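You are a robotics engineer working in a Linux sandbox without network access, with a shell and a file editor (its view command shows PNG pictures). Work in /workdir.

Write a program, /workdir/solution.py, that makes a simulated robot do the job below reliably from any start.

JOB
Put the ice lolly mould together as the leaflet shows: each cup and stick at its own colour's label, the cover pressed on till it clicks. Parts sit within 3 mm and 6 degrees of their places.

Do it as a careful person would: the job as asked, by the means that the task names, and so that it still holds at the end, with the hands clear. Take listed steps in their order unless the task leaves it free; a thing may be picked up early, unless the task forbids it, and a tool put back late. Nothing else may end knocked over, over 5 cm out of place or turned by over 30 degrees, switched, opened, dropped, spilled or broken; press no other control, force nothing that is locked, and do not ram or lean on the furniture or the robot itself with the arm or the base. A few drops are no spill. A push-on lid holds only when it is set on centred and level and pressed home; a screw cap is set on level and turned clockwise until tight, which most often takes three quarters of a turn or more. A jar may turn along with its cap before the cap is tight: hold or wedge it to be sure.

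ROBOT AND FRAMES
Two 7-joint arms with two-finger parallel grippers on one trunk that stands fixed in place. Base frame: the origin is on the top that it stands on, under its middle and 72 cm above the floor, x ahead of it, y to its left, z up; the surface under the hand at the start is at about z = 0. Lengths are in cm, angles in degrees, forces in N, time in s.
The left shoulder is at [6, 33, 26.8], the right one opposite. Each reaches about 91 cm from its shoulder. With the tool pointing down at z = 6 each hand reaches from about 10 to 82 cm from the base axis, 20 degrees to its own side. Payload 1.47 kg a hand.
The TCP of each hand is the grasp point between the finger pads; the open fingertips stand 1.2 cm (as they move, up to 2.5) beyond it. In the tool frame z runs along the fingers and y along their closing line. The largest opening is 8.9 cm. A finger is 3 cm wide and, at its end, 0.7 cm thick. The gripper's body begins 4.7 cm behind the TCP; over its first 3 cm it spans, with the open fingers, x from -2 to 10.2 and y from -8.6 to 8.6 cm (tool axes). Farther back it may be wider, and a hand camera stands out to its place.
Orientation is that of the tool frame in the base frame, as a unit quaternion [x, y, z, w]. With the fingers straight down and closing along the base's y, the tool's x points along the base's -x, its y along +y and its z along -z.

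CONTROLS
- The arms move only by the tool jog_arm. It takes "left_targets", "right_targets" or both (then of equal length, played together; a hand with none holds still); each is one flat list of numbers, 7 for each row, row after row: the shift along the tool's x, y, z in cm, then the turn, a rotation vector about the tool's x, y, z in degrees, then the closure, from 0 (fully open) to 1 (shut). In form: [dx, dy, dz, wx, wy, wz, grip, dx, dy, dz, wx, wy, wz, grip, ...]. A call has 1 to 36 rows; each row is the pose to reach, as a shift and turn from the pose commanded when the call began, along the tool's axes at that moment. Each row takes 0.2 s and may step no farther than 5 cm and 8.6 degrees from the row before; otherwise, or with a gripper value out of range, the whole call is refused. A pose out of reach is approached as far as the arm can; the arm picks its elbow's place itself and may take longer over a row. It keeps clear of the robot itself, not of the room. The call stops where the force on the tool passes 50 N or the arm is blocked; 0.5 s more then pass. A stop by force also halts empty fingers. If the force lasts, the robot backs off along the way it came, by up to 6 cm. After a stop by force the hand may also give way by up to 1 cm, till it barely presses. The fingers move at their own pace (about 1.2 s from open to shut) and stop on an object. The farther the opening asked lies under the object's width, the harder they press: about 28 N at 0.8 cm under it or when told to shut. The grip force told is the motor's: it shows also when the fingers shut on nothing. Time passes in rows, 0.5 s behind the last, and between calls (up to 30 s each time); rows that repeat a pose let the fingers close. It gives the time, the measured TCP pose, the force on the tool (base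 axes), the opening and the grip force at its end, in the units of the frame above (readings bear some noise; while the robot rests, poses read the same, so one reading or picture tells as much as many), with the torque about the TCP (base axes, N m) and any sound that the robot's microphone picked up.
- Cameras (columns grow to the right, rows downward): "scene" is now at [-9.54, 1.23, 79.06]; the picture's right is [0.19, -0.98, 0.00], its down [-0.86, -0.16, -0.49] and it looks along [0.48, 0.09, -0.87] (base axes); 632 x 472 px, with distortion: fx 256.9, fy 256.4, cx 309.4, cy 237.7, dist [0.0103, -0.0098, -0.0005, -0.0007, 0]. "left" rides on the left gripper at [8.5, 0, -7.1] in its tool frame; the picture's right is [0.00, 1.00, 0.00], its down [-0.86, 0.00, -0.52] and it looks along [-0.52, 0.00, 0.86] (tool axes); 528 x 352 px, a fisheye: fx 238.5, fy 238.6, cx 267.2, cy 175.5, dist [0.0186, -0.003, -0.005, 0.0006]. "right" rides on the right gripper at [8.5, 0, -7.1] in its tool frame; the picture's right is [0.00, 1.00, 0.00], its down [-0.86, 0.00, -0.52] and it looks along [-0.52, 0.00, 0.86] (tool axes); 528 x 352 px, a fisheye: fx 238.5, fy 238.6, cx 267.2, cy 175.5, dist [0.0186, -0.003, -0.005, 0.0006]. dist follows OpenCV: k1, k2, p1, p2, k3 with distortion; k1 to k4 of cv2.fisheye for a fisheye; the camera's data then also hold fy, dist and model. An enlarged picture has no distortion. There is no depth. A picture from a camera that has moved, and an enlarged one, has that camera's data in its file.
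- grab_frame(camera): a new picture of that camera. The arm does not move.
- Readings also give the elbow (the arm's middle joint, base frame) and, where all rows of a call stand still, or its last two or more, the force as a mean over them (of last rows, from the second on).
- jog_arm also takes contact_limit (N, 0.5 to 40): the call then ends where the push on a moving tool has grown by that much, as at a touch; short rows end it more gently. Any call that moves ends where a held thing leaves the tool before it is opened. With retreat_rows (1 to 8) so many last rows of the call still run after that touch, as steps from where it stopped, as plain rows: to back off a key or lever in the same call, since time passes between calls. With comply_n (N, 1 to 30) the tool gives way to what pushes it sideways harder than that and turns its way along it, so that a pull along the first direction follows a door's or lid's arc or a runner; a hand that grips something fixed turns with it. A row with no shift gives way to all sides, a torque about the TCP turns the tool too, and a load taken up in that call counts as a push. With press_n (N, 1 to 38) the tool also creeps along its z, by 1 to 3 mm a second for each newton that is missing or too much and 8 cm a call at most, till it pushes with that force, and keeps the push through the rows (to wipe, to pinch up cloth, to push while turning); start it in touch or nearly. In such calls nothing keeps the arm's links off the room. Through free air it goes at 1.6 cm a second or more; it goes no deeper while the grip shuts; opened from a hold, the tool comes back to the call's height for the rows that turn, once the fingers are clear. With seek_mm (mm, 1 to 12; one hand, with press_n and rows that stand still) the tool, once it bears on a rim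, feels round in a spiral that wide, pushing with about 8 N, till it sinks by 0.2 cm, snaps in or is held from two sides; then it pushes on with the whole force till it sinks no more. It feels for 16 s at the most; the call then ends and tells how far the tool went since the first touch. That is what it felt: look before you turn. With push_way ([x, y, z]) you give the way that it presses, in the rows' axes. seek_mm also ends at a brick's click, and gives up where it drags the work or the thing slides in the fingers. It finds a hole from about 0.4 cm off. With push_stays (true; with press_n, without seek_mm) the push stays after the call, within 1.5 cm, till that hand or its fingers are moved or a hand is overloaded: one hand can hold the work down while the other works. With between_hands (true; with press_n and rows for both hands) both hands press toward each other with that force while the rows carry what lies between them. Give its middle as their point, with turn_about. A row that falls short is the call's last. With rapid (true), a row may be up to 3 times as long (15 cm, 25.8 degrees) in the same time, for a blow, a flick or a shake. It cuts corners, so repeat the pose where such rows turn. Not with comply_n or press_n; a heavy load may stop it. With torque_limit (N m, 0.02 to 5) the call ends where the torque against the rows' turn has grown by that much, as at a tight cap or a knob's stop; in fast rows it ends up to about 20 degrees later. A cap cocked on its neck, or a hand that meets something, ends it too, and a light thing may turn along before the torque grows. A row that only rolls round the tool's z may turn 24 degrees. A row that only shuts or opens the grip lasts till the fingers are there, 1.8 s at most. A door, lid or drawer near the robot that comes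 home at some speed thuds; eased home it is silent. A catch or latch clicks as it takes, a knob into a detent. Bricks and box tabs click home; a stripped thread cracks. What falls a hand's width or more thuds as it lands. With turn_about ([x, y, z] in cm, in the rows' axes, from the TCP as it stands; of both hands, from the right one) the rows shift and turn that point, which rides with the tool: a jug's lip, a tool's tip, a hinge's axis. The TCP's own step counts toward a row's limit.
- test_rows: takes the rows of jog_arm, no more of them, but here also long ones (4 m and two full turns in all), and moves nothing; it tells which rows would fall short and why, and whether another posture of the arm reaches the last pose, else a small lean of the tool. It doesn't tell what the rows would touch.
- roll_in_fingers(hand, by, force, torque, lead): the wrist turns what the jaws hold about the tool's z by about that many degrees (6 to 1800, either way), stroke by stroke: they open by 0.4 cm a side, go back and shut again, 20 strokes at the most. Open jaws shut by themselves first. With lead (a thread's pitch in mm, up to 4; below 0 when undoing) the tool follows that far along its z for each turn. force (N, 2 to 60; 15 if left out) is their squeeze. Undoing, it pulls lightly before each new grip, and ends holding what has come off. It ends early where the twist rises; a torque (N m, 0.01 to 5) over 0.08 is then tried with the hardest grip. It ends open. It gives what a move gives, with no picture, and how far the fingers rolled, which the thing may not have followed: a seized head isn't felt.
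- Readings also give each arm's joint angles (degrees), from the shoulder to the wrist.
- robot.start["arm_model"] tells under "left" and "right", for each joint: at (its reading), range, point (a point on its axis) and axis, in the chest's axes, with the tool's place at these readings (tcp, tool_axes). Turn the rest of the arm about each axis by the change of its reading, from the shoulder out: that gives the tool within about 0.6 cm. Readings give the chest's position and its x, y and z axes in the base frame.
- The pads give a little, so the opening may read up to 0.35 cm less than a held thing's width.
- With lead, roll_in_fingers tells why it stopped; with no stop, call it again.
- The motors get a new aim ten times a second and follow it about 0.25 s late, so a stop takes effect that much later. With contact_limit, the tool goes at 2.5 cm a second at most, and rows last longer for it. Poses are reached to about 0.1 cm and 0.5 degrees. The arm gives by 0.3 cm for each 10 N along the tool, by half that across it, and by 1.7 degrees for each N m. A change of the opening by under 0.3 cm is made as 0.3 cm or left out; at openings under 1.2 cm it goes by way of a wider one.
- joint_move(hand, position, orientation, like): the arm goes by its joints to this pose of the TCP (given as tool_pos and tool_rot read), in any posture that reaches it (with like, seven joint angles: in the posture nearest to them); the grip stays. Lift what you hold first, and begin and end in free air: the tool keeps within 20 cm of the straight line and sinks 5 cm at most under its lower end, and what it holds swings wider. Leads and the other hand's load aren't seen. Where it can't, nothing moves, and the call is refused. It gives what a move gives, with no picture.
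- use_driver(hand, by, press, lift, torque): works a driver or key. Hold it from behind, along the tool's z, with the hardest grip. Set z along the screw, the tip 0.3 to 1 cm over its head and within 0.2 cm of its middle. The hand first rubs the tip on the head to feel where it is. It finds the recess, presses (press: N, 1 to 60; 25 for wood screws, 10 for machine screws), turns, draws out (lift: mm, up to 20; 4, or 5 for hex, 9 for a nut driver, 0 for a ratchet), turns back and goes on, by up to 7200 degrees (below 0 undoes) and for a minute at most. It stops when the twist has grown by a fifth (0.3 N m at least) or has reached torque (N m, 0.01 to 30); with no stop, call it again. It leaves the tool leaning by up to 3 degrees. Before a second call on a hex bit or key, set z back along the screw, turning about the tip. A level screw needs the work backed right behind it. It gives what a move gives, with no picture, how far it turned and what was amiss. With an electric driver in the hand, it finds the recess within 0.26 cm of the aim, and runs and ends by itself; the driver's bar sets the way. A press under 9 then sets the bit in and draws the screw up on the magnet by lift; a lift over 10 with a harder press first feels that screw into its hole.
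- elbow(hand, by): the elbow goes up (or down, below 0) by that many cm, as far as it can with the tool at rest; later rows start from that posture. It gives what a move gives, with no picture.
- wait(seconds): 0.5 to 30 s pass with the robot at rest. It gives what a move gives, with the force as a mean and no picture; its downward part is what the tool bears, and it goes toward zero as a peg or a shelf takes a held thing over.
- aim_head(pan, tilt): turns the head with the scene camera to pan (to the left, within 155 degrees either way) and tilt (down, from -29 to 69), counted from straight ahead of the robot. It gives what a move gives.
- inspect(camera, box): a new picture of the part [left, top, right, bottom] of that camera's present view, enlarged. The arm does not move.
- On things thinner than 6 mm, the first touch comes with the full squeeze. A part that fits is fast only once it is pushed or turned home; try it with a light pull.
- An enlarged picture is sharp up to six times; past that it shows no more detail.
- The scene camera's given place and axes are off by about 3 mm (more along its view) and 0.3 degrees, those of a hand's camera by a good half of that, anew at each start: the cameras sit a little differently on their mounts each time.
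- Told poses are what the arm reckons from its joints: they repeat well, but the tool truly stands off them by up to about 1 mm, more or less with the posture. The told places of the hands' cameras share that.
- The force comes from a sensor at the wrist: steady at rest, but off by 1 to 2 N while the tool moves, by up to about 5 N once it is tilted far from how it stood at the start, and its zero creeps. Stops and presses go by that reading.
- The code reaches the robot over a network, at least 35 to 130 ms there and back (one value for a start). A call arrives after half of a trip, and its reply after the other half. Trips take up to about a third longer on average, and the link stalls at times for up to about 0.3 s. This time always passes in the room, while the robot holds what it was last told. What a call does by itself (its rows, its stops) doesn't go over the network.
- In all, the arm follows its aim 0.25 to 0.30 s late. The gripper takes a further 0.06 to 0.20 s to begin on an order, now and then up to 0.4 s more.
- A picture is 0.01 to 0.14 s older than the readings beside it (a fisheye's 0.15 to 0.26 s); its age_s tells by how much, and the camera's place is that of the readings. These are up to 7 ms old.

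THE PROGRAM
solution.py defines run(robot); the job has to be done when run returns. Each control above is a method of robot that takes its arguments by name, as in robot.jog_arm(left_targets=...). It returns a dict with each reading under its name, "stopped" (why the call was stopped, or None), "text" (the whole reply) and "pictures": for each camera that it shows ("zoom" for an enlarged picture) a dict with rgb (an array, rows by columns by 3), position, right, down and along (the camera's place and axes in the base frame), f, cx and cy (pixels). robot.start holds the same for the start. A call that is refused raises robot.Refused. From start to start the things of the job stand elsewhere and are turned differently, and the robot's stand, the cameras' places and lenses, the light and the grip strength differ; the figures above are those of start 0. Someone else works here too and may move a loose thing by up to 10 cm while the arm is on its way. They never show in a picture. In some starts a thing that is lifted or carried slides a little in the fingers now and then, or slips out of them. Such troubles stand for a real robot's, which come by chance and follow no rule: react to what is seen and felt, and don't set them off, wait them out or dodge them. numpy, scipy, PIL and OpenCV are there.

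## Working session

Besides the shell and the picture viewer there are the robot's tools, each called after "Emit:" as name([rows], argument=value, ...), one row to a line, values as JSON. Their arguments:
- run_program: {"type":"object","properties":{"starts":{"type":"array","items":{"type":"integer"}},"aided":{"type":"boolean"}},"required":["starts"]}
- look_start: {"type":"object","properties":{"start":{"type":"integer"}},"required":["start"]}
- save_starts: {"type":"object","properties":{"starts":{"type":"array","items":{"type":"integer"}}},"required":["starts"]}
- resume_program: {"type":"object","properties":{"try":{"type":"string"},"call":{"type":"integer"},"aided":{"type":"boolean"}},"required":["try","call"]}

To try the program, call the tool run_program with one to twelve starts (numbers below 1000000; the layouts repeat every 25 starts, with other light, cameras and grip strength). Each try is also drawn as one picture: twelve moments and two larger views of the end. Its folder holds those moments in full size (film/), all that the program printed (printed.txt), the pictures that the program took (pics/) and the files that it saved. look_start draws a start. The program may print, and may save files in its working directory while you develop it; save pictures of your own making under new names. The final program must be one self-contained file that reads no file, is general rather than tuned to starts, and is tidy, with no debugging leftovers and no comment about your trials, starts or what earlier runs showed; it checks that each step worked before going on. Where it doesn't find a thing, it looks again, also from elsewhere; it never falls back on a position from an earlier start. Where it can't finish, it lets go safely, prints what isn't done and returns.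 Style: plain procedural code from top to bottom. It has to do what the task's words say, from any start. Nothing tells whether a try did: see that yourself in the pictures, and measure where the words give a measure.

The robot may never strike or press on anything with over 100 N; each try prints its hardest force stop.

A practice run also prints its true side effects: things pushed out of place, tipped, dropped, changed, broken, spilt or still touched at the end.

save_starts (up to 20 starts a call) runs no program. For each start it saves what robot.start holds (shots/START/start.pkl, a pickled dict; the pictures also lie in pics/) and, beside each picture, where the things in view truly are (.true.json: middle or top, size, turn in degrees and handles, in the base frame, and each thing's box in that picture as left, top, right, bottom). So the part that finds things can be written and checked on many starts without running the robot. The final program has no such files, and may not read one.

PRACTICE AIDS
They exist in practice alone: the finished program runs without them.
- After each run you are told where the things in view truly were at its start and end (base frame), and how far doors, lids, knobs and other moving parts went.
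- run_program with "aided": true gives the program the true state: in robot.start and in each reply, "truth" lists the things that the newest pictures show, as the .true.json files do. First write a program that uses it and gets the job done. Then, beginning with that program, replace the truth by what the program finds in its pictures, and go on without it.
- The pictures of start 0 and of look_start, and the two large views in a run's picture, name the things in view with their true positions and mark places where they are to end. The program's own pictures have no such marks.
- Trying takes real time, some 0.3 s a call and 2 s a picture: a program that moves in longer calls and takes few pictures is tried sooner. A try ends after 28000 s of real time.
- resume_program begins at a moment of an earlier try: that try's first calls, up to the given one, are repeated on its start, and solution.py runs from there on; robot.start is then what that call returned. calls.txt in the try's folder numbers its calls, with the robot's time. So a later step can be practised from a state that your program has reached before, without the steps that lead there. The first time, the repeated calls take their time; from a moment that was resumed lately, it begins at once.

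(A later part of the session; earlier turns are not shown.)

```bash
cd /workdir; ls -la . src tmp | head -120; cat src/p1_shapes.py
```

```text
.:
total 44
drwxr-xr-x  8 agent agent 4096 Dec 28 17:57 .
drwxr-xr-x 22 root  root  4096 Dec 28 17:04 ..
drwxr-xr-x  2 agent agent 4096 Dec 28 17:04 pics
drwxr-xr-x 10 agent agent 4096 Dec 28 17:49 runs
drwxr-xr-x 27 agent agent 4096 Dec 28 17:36 shots
-rw-r--r--  1 agent agent 7409 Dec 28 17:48 solution.py
drwxr-xr-x  2 agent agent 4096 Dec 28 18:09 src
drwxr-xr-x  3 agent agent 4096 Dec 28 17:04 start0
drwxr-xr-x  2 agent agent 4096 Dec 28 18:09 tmp

src:
total 52
drwxr-xr-x 2 agent agent  4096 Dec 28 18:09 .
drwxr-xr-x 8 agent agent  4096 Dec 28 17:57 ..
-rw-r--r-- 1 agent agent  6384 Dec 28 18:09 p1_shapes.py
-rw-r--r-- 1 agent agent  9252 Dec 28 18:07 p2_vision.py
-rw-r--r-- 1 agent agent  6991 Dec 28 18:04 p3_finding.py
-rw-r--r-- 1 agent agent 14261 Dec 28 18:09 p4_arms.py

tmp:
total 10228
drwxr-xr-x 2 agent agent    4096 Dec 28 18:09 .
drwxr-xr-x 8 agent agent    4096 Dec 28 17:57 ..
-rw-r--r-- 1 agent agent 2436728 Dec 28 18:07 a.png
-rw-r--r-- 1 agent agent  886718 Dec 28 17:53 b.png
-rw-r--r-- 1 agent agent    1072 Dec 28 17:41 cam.py
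-rw-r--r-- 1 agent agent    2494 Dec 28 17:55 dev.py
-rw-r--r-- 1 agent agent    1889 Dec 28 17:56 dims.py
-rw-r--r-- 1 agent agent    1893 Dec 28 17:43 kin.py
-rw-r--r-- 1 agent agent     458 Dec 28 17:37 m.py
-rw-r--r-- 1 agent agent    1495 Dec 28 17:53 meas.py
-rw-r--r-- 1 agent agent     475 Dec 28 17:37 mont.py
-rw-r--r-- 1 agent agent 2506060 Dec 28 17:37 mont0.png
-rw-r--r-- 1 agent agent 2581180 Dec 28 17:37 mont1.png
-rw-r--r-- 1 agent agent 1955698 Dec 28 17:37 mont2.png
-rw-r--r-- 1 agent agent     612 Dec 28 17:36 summ.py
-rw-r--r-- 1 agent agent    1174 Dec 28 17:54 t1.py
-rw-r--r-- 1 agent agent     965 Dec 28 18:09 t10.py
-rw-r--r-- 1 agent agent    1033 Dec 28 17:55 t2.py
-rw-r--r-- 1 agent agent    2314 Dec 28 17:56 t3.py
-rw-r--r-- 1 agent agent    2283 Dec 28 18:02 t4.py
-rw-r--r-- 1 agent agent     544 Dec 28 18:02 t5.py
-rw-r--r-- 1 agent agent     803 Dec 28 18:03 t6.py
-rw-r--r-- 1 agent agent    1151 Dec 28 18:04 t7.py
-rw-r--r-- 1 agent agent    1384 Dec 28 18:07 t8.py
-rw-r--r-- 1 agent agent     301 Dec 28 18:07 t9.py
-rw-r--r-- 1 agent agent     565 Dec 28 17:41 top.py
-rw-r--r-- 1 agent agent    5387 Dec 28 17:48 x2.py
-rw-r--r-- 1 agent agent    1910 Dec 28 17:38 xlib.py
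"""Puts the ice lolly mould together: cups into the rack, cover on, sticks in.

Lengths are in cm and angles in degrees. A pose is a 4 x 4 matrix in the base frame.
"""
import itertools

import cv2
import numpy as np
from scipy.spatial import ConvexHull
from scipy.spatial.distance import cdist
from scipy.spatial.transform import Rotation

# ---------------------------------------------------------------- poses

UP = np.array([0.0, 0.0, 1.0])


def shift(x=0.0, y=0.0, z=0.0):
    pose = np.eye(4)
    pose[:3, 3] = x, y, z
    return pose


def turn(x=0.0, y=0.0, z=0.0):
    """The pose that turns by this rotation vector."""
    pose = np.eye(4)
    pose[:3, :3] = Rotation.from_rotvec([x, y, z], degrees=True).as_matrix()
    return pose


def inverse(pose):
    return np.linalg.inv(pose)


def carry(pose, points):
    return np.asarray(points, float) @ pose[:3, :3].T + pose[:3, 3]


def turn_of(pose):
    return Rotation.from_matrix(pose[:3, :3]).as_rotvec(degrees=True)


def apart(a, b):
    """The distance and the angle between two poses."""
    step = inverse(a) @ b
    return np.linalg.norm(step[:3, 3]), np.linalg.norm(turn_of(step))


def heading(vector):
    return np.degrees(np.arctan2(vector[1], vector[0]))


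def slope(vector):
    """The angle between a unit vector and the vertical."""
    return np.degrees(np.arccos(np.clip(vector[2], -1, 1)))


def on_table(x, y, yaw):
    return shift(x, y) @ turn(z=yaw)


# ---------------------------------------------------------------- shapes of the parts


def ring(half_x, half_y, radius, z, x=0.0, y=0.0):
    """The corners of a level rounded rectangle, anticlockwise."""
    corners = []
    for quarter, (sx, sy) in enumerate(((1, 1), (-1, 1), (-1, -1), (1, -1))):
        for angle in np.radians(90 * quarter + np.array([0, 30, 60, 90] if radius else [0])):
            corners.append([x + sx * (half_x - radius) + radius * np.cos(angle),
                            y + sy * (half_y - radius) + radius * np.sin(angle), z])
    return np.array(corners)


def solid(*rings):
    """A convex body, as its corners and its bounding planes."""
    points = np.vstack(rings)
    return {'points': points, 'planes': np.unique(ConvexHull(points).equations.round(4), axis=0)}


def slab(half_x, half_y, radius, low, high, x=0.0, y=0.0, bevel=0.0):
    levels = ((low, bevel), (low + bevel, 0), (high - bevel, 0), (high, bevel))
    return solid(*[ring(half_x - b, half_y - b, max(radius - b, 0), z, x, y) for z, b in levels])


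def block(half_x, half_y, low, high, x=0.0, y=0.0):
    """A box that the arms keep clear of: its centre and its half sizes."""
    return shift(x, y, (low + high) / 2), np.array([half_x, half_y, (high - low) / 2])


COLOURS = ('yellow', 'purple', 'green', 'orange')
HOLES = (-6.9, -2.3, 2.3, 6.9)
PINS = (-10.4, 10.4)
STAND_SLOTS = (-7.5, -2.5, 2.5, 7.5)
RACK_TOP, COVER_TOP, STAND_TOP = 7.0, 1.95, 5.8
CUP_RIM, CUP_TOP = 6.2, 7.6
BLADE, GUARD_TOP, STICK_TOP = 5.2, 5.6, 9.2
LABEL_Y, LABEL_Z = -3.62, 6.15

# solids: convex pieces; loops: rims of holes in the top face; blocks: boxes to keep clear of.
SHAPES = {
    'rack': {
        'solids': [slab(12.0, 3.6, 0.6, 6.5, RACK_TOP, bevel=0.05), slab(12.0, 4.8, 0.9, 0, 0.4, bevel=0.05)]
        + [slab(0.25, 3.4, 0, 0.4, 6.5, x=x) for x in (-11.55, 11.55)]
        + [slab(0.4, 0.4, 0.39, RACK_TOP - 0.2, 9.4, x=x, bevel=0.15) for x in PINS],
        'loops': [ring(11.97, 3.57, 0.6, RACK_TOP)] + [ring(1.43, 2.53, 0, RACK_TOP, x=x) for x in HOLES],
        'blocks': [block(12.0, 3.6, 0, RACK_TOP), block(12.0, 4.8, 0, 0.4)]
        + [block(0.4, 0.4, RACK_TOP, 9.4, x=x) for x in PINS]},
    'cover': {
        'solids': [slab(11.7, 2.8, 0.6, 1.45, COVER_TOP, bevel=0.05)]
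        + [slab(1.1, 2.4, 0.4, 0, 1.45, x=x) for x in PINS],
        'loops': [ring(11.65, 2.75, 0.55, COVER_TOP)] + [ring(0.38, 0.88, 0, COVER_TOP, x=x) for x in HOLES]
        + [ring(0.23, 0.73, 0, COVER_TOP - 0.15, x=x) for x in HOLES]
        + [ring(0.6, 0.6, 0.59, COVER_TOP, x=x) for x in PINS],
        'blocks': [block(11.7, 2.8, 0, COVER_TOP)]},
    'cup': {
        'solids': [slab(1.66, 2.76, 0.3, CUP_RIM, CUP_TOP, bevel=0.05),
                   solid(ring(1.16, 2.12, 0.3, 0), ring(1.32, 2.4, 0.3, CUP_RIM))],
        'loops': [],
        'blocks': [block(1.65, 2.75, CUP_RIM, CUP_TOP), block(1.25, 2.3, 0, CUP_RIM)]},
    'stick': {
        'solids': [slab(1.4, 2.4, 0.8, BLADE, GUARD_TOP, bevel=0.05),
                   solid(ring(0.5, 1.1, 0.4, GUARD_TOP), ring(0.5, 1.1, 0.4, STICK_TOP - 0.2),
                         ring(0.3, 0.9, 0.2, STICK_TOP)),
                   solid(ring(0.08, 0.35, 0, 0), ring(0.15, 0.65, 0, 0.5), ring(0.15, 0.65, 0, BLADE))],
        'loops': [],
        'blocks': [block(1.4, 2.4, BLADE, GUARD_TOP), block(0.5, 1.1, GUARD_TOP, STICK_TOP),
                   block(0.15, 0.65, 0, BLADE)]},
    'stand': {
        'solids': [slab(10.5, 2.8, 0, 4.6, STAND_TOP)]
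        + [slab(0.6, 2.6, 0, 0, 4.6, x=x) for x in (-9.9, 9.9)]
        + [slab(0.6, 4.0, 0, 0, 1.2, x=x) for x in (-9.9, 9.9)],
        'loops': [ring(0.31, 0.81, 0, STAND_TOP, x=x) for x in STAND_SLOTS],
        'blocks': [block(10.5, 2.8, 0, STAND_TOP)] + [block(0.6, 4.0, 0, 1.2, x=x) for x in (-9.9, 9.9)]},
    'leaflet': {
        'solids': [solid(ring(21.0, 0.05, 0, 0, y=-9.5), ring(21.0, 0.05, 0, 26.5, y=5.3))],
        'loops': [],
        'blocks': [(shift(0, -2.1, 13.25) @ turn(x=-29.2) @ shift(y=2), np.array([21.0, 2.2, 15.4])),
                   block(21.0, 4.5, 0, 26.5, y=6.5), block(21.0, 6.0, 0, 10.0, y=3.0)]},
}

# ---------------------------------------------------------------- shape of a hand

OPEN = 8.9


def tip_reach(opening):
    """How far the fingertips stand beyond the TCP; they swing on links 5.5 cm long."""
    return np.sqrt(5.5 ** 2 - ((opening - 1.8) / 2) ** 2) - 3.0


def finger_shape(opening):
    """Both fingers in the tool frame: the plates, then the ribs on their backs."""
    tip, upright = tip_reach(opening), turn(x=90)
    layers = ((1.59, 2.1, 0.4, 0.2, 0.69, 2.1), (1.51, 2.0, 0.4, 0.0, 0.2, 2.11), (0.8, 2.6, 0.6, 0.7, 1.45, 3.4))
    return {'loops': [], 'solids': [
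        solid(*[carry(upright, ring(hx, hz, radius, side * (opening / 2 + depth), y=tip - back))
                for depth in (inner, outer)])
        for hx, hz, radius, inner, outer, back in layers for side in (-1, 1)]}
```

```bash
cd /workdir; cat src/p2_vision.py src/p3_finding.py
```

```text
# ---------------------------------------------------------------- pictures


def project(picture, points):
    """The pixels at which points of the base frame show."""
    offset = np.asarray(points, float) - picture['position']
    x, y, z = (offset @ picture[axis] for axis in ('right', 'down', 'along'))
    k = picture.get('dist')
    if picture.get('model') == 'fisheye':
        radius = np.hypot(x, y) + 1e-9
        angle = np.arctan2(radius, z)
        scale = angle * np.polyval([k[3], k[2], k[1], k[0], 1], angle ** 2) / radius
        x, y = x * scale, y * scale
    else:
        x, y = x / np.maximum(z, 0.1), y / np.maximum(z, 0.1)
        if k is not None:
            r2 = np.minimum(x * x + y * y, 3.0)
            scale = np.polyval([k[4], k[1], k[0], 1], r2)
            x, y = (x * scale + 2 * k[2] * x * y + k[3] * (r2 + 2 * x * x),
                    y * scale + 2 * k[3] * x * y + k[2] * (r2 + 2 * y * y))
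    return np.stack([picture['cx'] + picture['f'] * x, picture['cy'] + picture.get('fy', picture['f']) * y], -1) - 0.5


def in_frame(picture, pixels, margin=2):
    rows, columns = picture['rgb'].shape[:2]
    inside = ((pixels >= margin) & (pixels <= [columns - 1 - margin, rows - 1 - margin])).all(-1)
    if picture.get('model') == 'fisheye':
        inside &= np.linalg.norm(pixels - [picture['cx'], picture['cy']], axis=-1) < 0.48 * columns - margin
    return inside


def read(image, pixels):
    """The image's values at a two-dimensional array of pixels."""
    pixels = np.clip(pixels, -1e4, 1e4).astype(np.float32)
    return cv2.remap(image, pixels[..., 0], pixels[..., 1], cv2.INTER_LINEAR)


def ramp(values, zero, one):
    return np.clip((values - zero) / (one - zero), 0, 1)


def tint(picture, name):
    """A map of how well each pixel matches a colour; it is kept with the picture."""
    if name not in picture:
        rgb = cv2.GaussianBlur(picture['rgb'].astype(np.float32), (0, 0), 0.8)
        hue, saturation, value = cv2.split(cv2.cvtColor(rgb + 3, cv2.COLOR_RGB2HSV))
        red, green, blue = cv2.split(np.log(rgb + 8))
        if name in HUES:
            (first, low, high, last), (pale, rich) = HUES[name]
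            picture[name] = (ramp(hue, first, low) * ramp(hue, last, high)
                             * ramp(saturation, pale, rich) * ramp(value, 10, 22))
        else:
            picture[name] = {'dark': ramp(value, 90, 40), 'red': red - green,
                             'grey': 2 * (green - red) + 0.5 * blue, 'wood': ramp(green - blue, 0.3, 0.5)}[name]
    return picture[name]


HUES = {'yellow': ((34, 41, 60, 68), (0.35, 0.6)), 'purple': ((235, 255, 310, 335), (0.15, 0.35)),
        'green': ((62, 78, 125, 145), (0.2, 0.4)), 'orange': ((8, 15, 29, 36), (0.52, 0.78))}

# ---------------------------------------------------------------- fitting a shape to its edges


def screened(eye, points, things, short=0.35):
    """Which lines of sight meet one of the (shape, pose) things at least `short` before their points."""
    hidden = np.zeros(len(points), bool)
    for shape, pose in things:
        back = inverse(pose)
        origin = carry(back, eye)
        rays = carry(back, points) - origin
        end = 1 - short / np.linalg.norm(rays, axis=1)
        for body in shape['solids']:
            normals, offsets = body['planes'][:, :3], body['planes'][:, 3]
            rate = rays @ normals.T + 1e-12
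            meet = -(normals @ origin + offsets) / rate
            enter, leave = np.where(rate < 0, meet, 0).max(1), np.where(rate > 0, meet, np.inf).min(1)
            hidden |= enter < np.minimum(leave, end)
    return hidden


def edge_points(picture, shape, pose, others):
    """Points on the shape's visible edges, in its own frame, each with its outward direction."""
    eye = carry(inverse(pose), picture['position'])
    lines = [(loop, False) for loop in shape['loops'] if eye[2] > loop[0, 2]]
    for body in shape['solids']:
        rays = body['points'] - eye
        toward = (rays / np.linalg.norm(rays, axis=1, keepdims=True)).mean(0)
        flat = rays @ np.linalg.svd(toward[None])[2][1:].T / (rays @ toward)[:, None]
        lines.append((body['points'][cv2.convexHull(flat.astype(np.float32), returnPoints=False).ravel()], True))
    points, outward, is_rim = [], [], []
    for line, rim in lines:
        steps = np.roll(line, -1, 0) - line
        pixels = project(picture, carry(pose, line))
        lengths = np.minimum(np.linalg.norm(np.roll(pixels, -1, 0) - pixels, axis=1), 600) + 1e-6
        marks = np.arange(2, lengths.sum(), np.clip(lengths.sum() / 40, 2.5, 7))
        index = np.searchsorted(np.cumsum(lengths), marks)
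        share = 1 - (np.cumsum(lengths)[index] - marks) / lengths[index]
        on_line = line[index] + share[:, None] * steps[index]
        across = np.cross(steps[index], on_line - eye)
        across /= np.linalg.norm(across, axis=1, keepdims=True) + 1e-12
        points.append(on_line)
        outward.append(across * np.sign((across * (on_line - line.mean(0))).sum(1, keepdims=True)))
        is_rim.append(np.full(len(marks), rim))
    points, outward, is_rim = np.vstack(points), np.vstack(outward), np.concatenate(is_rim)
    world, beside = carry(pose, points), carry(pose, points + 0.08 * outward)
    keep = in_frame(picture, project(picture, world), 4)
    keep &= ~np.where(is_rim, screened(picture['position'], beside, [(shape, pose)], -1e3),
                      screened(picture['position'], world, [(shape, pose)], 0.5))
    for side in (-0.12, 0.12):
        keep &= ~screened(picture['position'], carry(pose, points + side * outward), others)
    return points[keep], outward[keep]


def edge_offsets(picture, pixels, normals, window, colour):
    """How far along its normal the likeliest edge lies from each pixel, and how clear it is."""
    steps = np.arange(-int(2.5 * window) - 4, int(2.5 * window) + 5)
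    sideways = normals[:, ::-1] * [1.5, -1.5]
    lanes = [pixels[:, None] + k * sideways[:, None] + steps[:, None] * normals[:, None] for k in (-1, 0, 1)]
    rgb = picture['rgb'].astype(np.float32)
    blur = max(0.8, window / 6)
    profile = cv2.GaussianBlur(sum(read(rgb, lane) for lane in lanes) / 3, (2 * int(3 * blur) + 1, 1), blur)
    strength = np.linalg.norm(np.gradient(profile, axis=1), axis=2) * blur
    clear = strength / (strength + 5)
    if colour:
        match, gap = sum(read(tint(picture, colour), lane) for lane in lanes) / 3, int(2.5 + blur)
        clear *= ramp(np.roll(match, gap, 1) - np.roll(match, -gap, 1), 0.05, 0.5)
    clear *= (strength >= np.roll(strength, 1, 1)) & (strength > np.roll(strength, -1, 1))
    best = 3 + np.argmax((clear * np.exp(-0.5 * (steps / window) ** 2))[:, 3:-3], 1)
    rows = np.arange(len(pixels))
    before, peak, after = (strength[rows, best + k] for k in (-1, 0, 1))
    fraction = np.clip(0.5 * (after - before) / (2 * peak - before - after + 1e-6), -0.5, 0.5)
    return steps[best] + fraction, clear[rows, best]


def fit(picture, shape, pose, frame, spread, colour=None, others=(), reach=0.6):
    """Moves a shape onto its edges in the picture.

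    It may shift along and turn about the axes of `frame` by about the six values of `spread`, and the edges
    are sought `reach` far. Gives the new pose and the share of its visible edges that were found.
    """
    scale = picture['f'] / np.linalg.norm(pose[:3, 3] - picture['position'])
    stiffness = np.diag(1 / np.square(spread))
    change, moved, found = np.zeros(6), pose, 0.0
    for window in np.geomspace(max(reach * scale, 3), 1.6, 6):
        points, outward = edge_points(picture, shape, moved, others)
        if len(points) < 15:
            return pose, 0.0
        for _ in range(3):
            world = carry(moved, points)
            pixels = project(picture, world)
            rates = np.stack([project(picture, world + 0.01 * axis) - pixels for axis in np.eye(3)], 2) / 0.01
            normals = np.einsum('nij,nj->ni', rates, outward @ moved[:3, :3].T)
            normals /= np.linalg.norm(normals, axis=1, keepdims=True) + 1e-9
            offsets, clear = edge_offsets(picture, pixels, normals, window, colour)
            pull = np.einsum('ni,nij->nj', normals, rates)
            lever = world - carry(frame, change[:3])
            rows = np.hstack([pull @ frame[:3, :3], np.radians(np.cross(lever, pull)) @ frame[:3, :3]])
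            step = np.zeros(6)
            for _ in range(3):
                weights = clear / (1 + ((offsets - rows @ step) / (0.6 * window)) ** 2) * 40 / window / len(points)
                step = np.linalg.solve(rows.T * weights @ rows + stiffness,
                                       rows.T * weights @ offsets - stiffness @ change)
            change += step
            moved = frame @ shift(*change[:3]) @ turn(*change[3:]) @ inverse(frame) @ pose
        found = np.mean((np.abs(offsets - rows @ step) < 1.0 + 0.025 * scale) & (clear > 0.3))
    return moved, float(found)


def fit_resting(picture, shape, pose, colour=None, others=(), reach=0.6, height=0.1):
    """Fits a thing that rests on something level: it may slide and turn about the vertical."""
    return fit(picture, shape, pose, shift(*pose[:3, 3]), [3, 3, height, 0.15, 0.15, 20], colour, others, reach)

# ---------------------------------------------------------------- finding things anywhere on the table

# The table's plane is searched on this grid.
CORNER, CELL = np.array([-25.0, -100.0]), 0.25
GRID = np.moveaxis(np.mgrid[:560, :800], 0, -1) * CELL + CORNER


def plan_view(picture, colour, height, stride=1):
    """A colour's map laid over the grid at this height, and where the picture covers the grid."""
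    grid = GRID[::stride, ::stride]
    if (height, stride) not in picture:
        picture[height, stride] = project(picture, np.dstack([grid, np.full(grid.shape[:2], height)]))
    pixels = picture[height, stride]
    return read(tint(picture, colour), pixels), in_frame(picture, pixels)


def find_table(picture):
    """The table's far right corner, where the walls meet, as a pose whose x points through the far wall."""
    redness, covered = plan_view(picture, 'red', 0.0, 2)
    near = covered & (np.linalg.norm(GRID[::2, ::2] - [30, 0], axis=-1) < 40)
    wood = covered & (np.abs(redness - np.percentile(redness[near], 75)) < 0.09)
    wood = cv2.morphologyEx(wood.astype(np.uint8), cv2.MORPH_OPEN, np.ones((7, 7)))
    _, patches, stats, _ = cv2.connectedComponentsWithStats(wood)
    points = GRID[::2, ::2][(patches > 0) & (stats[patches, 4] > 300)]

    def sharpness(yaw):
        along = points @ turn(z=yaw)[:2, :2] + np.random.default_rng(0).uniform(-0.25, 0.25, points.shape)
        return sum(np.square(np.diff(np.histogram(a, np.arange(-200, 200))[0])).sum() for a in along.T)

    yaw = max(np.arange(-90, 0), key=sharpness)
    facing = min(turn(z=yaw), turn(z=yaw + 90), key=lambda pose: np.ptp(points @ pose[:2, 0]))
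    points = points @ facing[:2, :2]
    return facing @ shift(points[:, 0].max(), points[:, 1].min())


def straddles(corners, pitch=2.0):
    """Pairs of points just within and just beyond the edges of a flat face."""
    normal = np.cross(corners[1] - corners[0], corners[2] - corners[1])
    pairs = []
    for a, b in zip(corners, np.roll(corners, -1, 0)):
        outward = np.cross(b - a, normal) / np.linalg.norm(np.cross(b - a, normal))
        count = max(round(np.linalg.norm(b - a) / pitch), 1)
        pairs += [a + (b - a) * (k + 0.5) / count + np.outer([-0.7, 0.7], outward) for k in range(count)]
    return np.array(pairs)


# For each large thing: the colour that sets it off, by how much, and where.
OUTLINES = {
    'leaflet': ('grey', 0.2, straddles(np.array([[-21, -9.5, 0], [21, -9.5, 0], [21, 5.3, 26.5], [-21, 5.3, 26.5]]), 4)),
    'rack': ('grey', 0.25, np.vstack([straddles(ring(12.0, 3.6, 0, RACK_TOP))]
                                     + [straddles(ring(1.43, 2.53, 0, RACK_TOP, x=x))[:, ::-1] for x in HOLES])),
    'cover': ('grey', 0.6, straddles(ring(11.7, 2.8, 0, COVER_TOP))),
    'stand': ('wood', 0.7, straddles(ring(10.5, 2.8, 0, STAND_TOP))),
}


def large_guesses(picture, kind):
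    """The likeliest poses of a large thing, from the contrast along its outline."""
    colour, contrast, pairs = OUTLINES[kind]
    layers = {}
    for z in set(pairs[..., 2].round(1).ravel()):
        values, covered = plan_view(picture, colour, z, 2)
        layers[z] = np.pad(np.where(covered, values / contrast, np.nan), 60, constant_values=np.nan)
    rows, columns = GRID[::2, ::2].shape[:2]
    yaws, scores = np.arange(-180, 0, 3), []
    for yaw in yaws:
        cells = np.round(carry(turn(z=yaw), pairs)[..., :2] / (2 * CELL)).astype(int) + 60
        score = np.zeros((rows // 2, columns // 2), np.float32)
        for cell, heights in zip(cells, pairs[..., 2].round(1)):
            inner, outer = (layers[z][i:i + rows:2, j:j + columns:2] for (i, j), z in zip(cell, heights))
            score += np.fmin(np.fmax(inner - outer, 0), 1)
        scores.append(score / len(pairs))
    scores, guesses = np.array(scores), []
    for _ in range(5):
        k, i, j = np.unravel_index(np.argmax(scores), scores.shape)
        guesses.append((scores[k, i, j], on_table(*GRID[4 * i, 4 * j], yaws[k])))
        scores[:, max(i - 2, 0):i + 3, max(j - 2, 0):j + 3] = 0
    return guesses


def resting(kind, tipped):
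    """The pose in which a part that is tipped this way touches the table, with its middle over the origin."""
    points = carry(tipped, np.vstack([body['points'] for body in SHAPES[kind]['solids']]))
    return shift(*-(points.min(0) + points.max(0))[:2] / 2, -points[:, 2].min()) @ tipped


# How the coloured parts may rest: their kind, their pose, which of their solids show, and the turn that repeats it.
RESTS = [('cup', np.eye(4), slice(None), 180), ('cup', resting('cup', turn(x=180)), slice(None), 180),
         ('cup', resting('cup', turn(y=85.4)), slice(None), 360), ('cup', resting('cup', turn(x=84.1)), slice(None), 360),
         ('stick', shift(z=STAND_TOP - BLADE), slice(0, 2), 180),
         ('stick', resting('stick', turn(y=-104.3)), slice(None), 360)]


def silhouette(picture, bodies, pose, centre, size):
    """A square of the grid round `centre` that shows what these solids hide of the table."""
    eye, canvas = picture['position'], np.zeros((size, size), np.uint8)
    for body in bodies:
        rays = carry(pose, body['points']) - eye
        cells = (eye[:2] + rays[:, :2] * eye[2] / np.maximum(-rays[:, 2:], 1) - centre) / CELL + (size - 1) / 2
        cv2.fillConvexPoly(canvas, cv2.convexHull(np.round(16 * cells[:, ::-1]).astype(np.int32)), 1, shift=4)
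    return canvas


def small_guesses(picture, colour):
    """For each patch of a colour: how well the part that suits it best covers it, its kind and its pose."""
    values, covered = plan_view(picture, colour, 0.0)
    mask = cv2.morphologyEx((covered & (values > 0.4)).astype(np.uint8), cv2.MORPH_CLOSE, np.ones((3, 3)))
    count, patches, stats, centres = cv2.connectedComponentsWithStats(mask)
    eye, guesses = picture['position'], []
    for k in 1 + np.argsort(-stats[1:, 4])[:8]:
        if stats[k, 4] * CELL ** 2 < 7:
            break
        size = int(np.clip(2 * stats[k, 2:4].max(), 60, 240))
        patch = cv2.getRectSubPix((patches == k).astype(np.float32), (size, size), tuple(centres[k]))
        centre, options = CORNER + CELL * centres[k, ::-1], []
        for kind, rest, shown, period in RESTS:
            nearer = 1 - carry(rest, SHAPES[kind]['solids'][0]['points']).mean(0)[2] / eye[2]
            for yaw in range(0, period, 12):
                pose = on_table(*eye[:2] + (centre - eye[:2]) * nearer, yaw) @ rest
                for _ in range(2):
                    drawn = silhouette(picture, SHAPES[kind]['solids'][shown], pose, centre, size)
                    sums = cv2.moments(drawn)
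                    off = np.array([sums['m01'], sums['m10']]) / (sums['m00'] + 1e-6) - (size - 1) / 2
                    pose = shift(*-off * CELL * nearer) @ pose
                options.append((np.minimum(drawn, patch).sum() / np.maximum(drawn, patch).sum(), kind, pose))
        guesses.append(sorted(options, key=lambda option: -option[0]))
    return guesses
```

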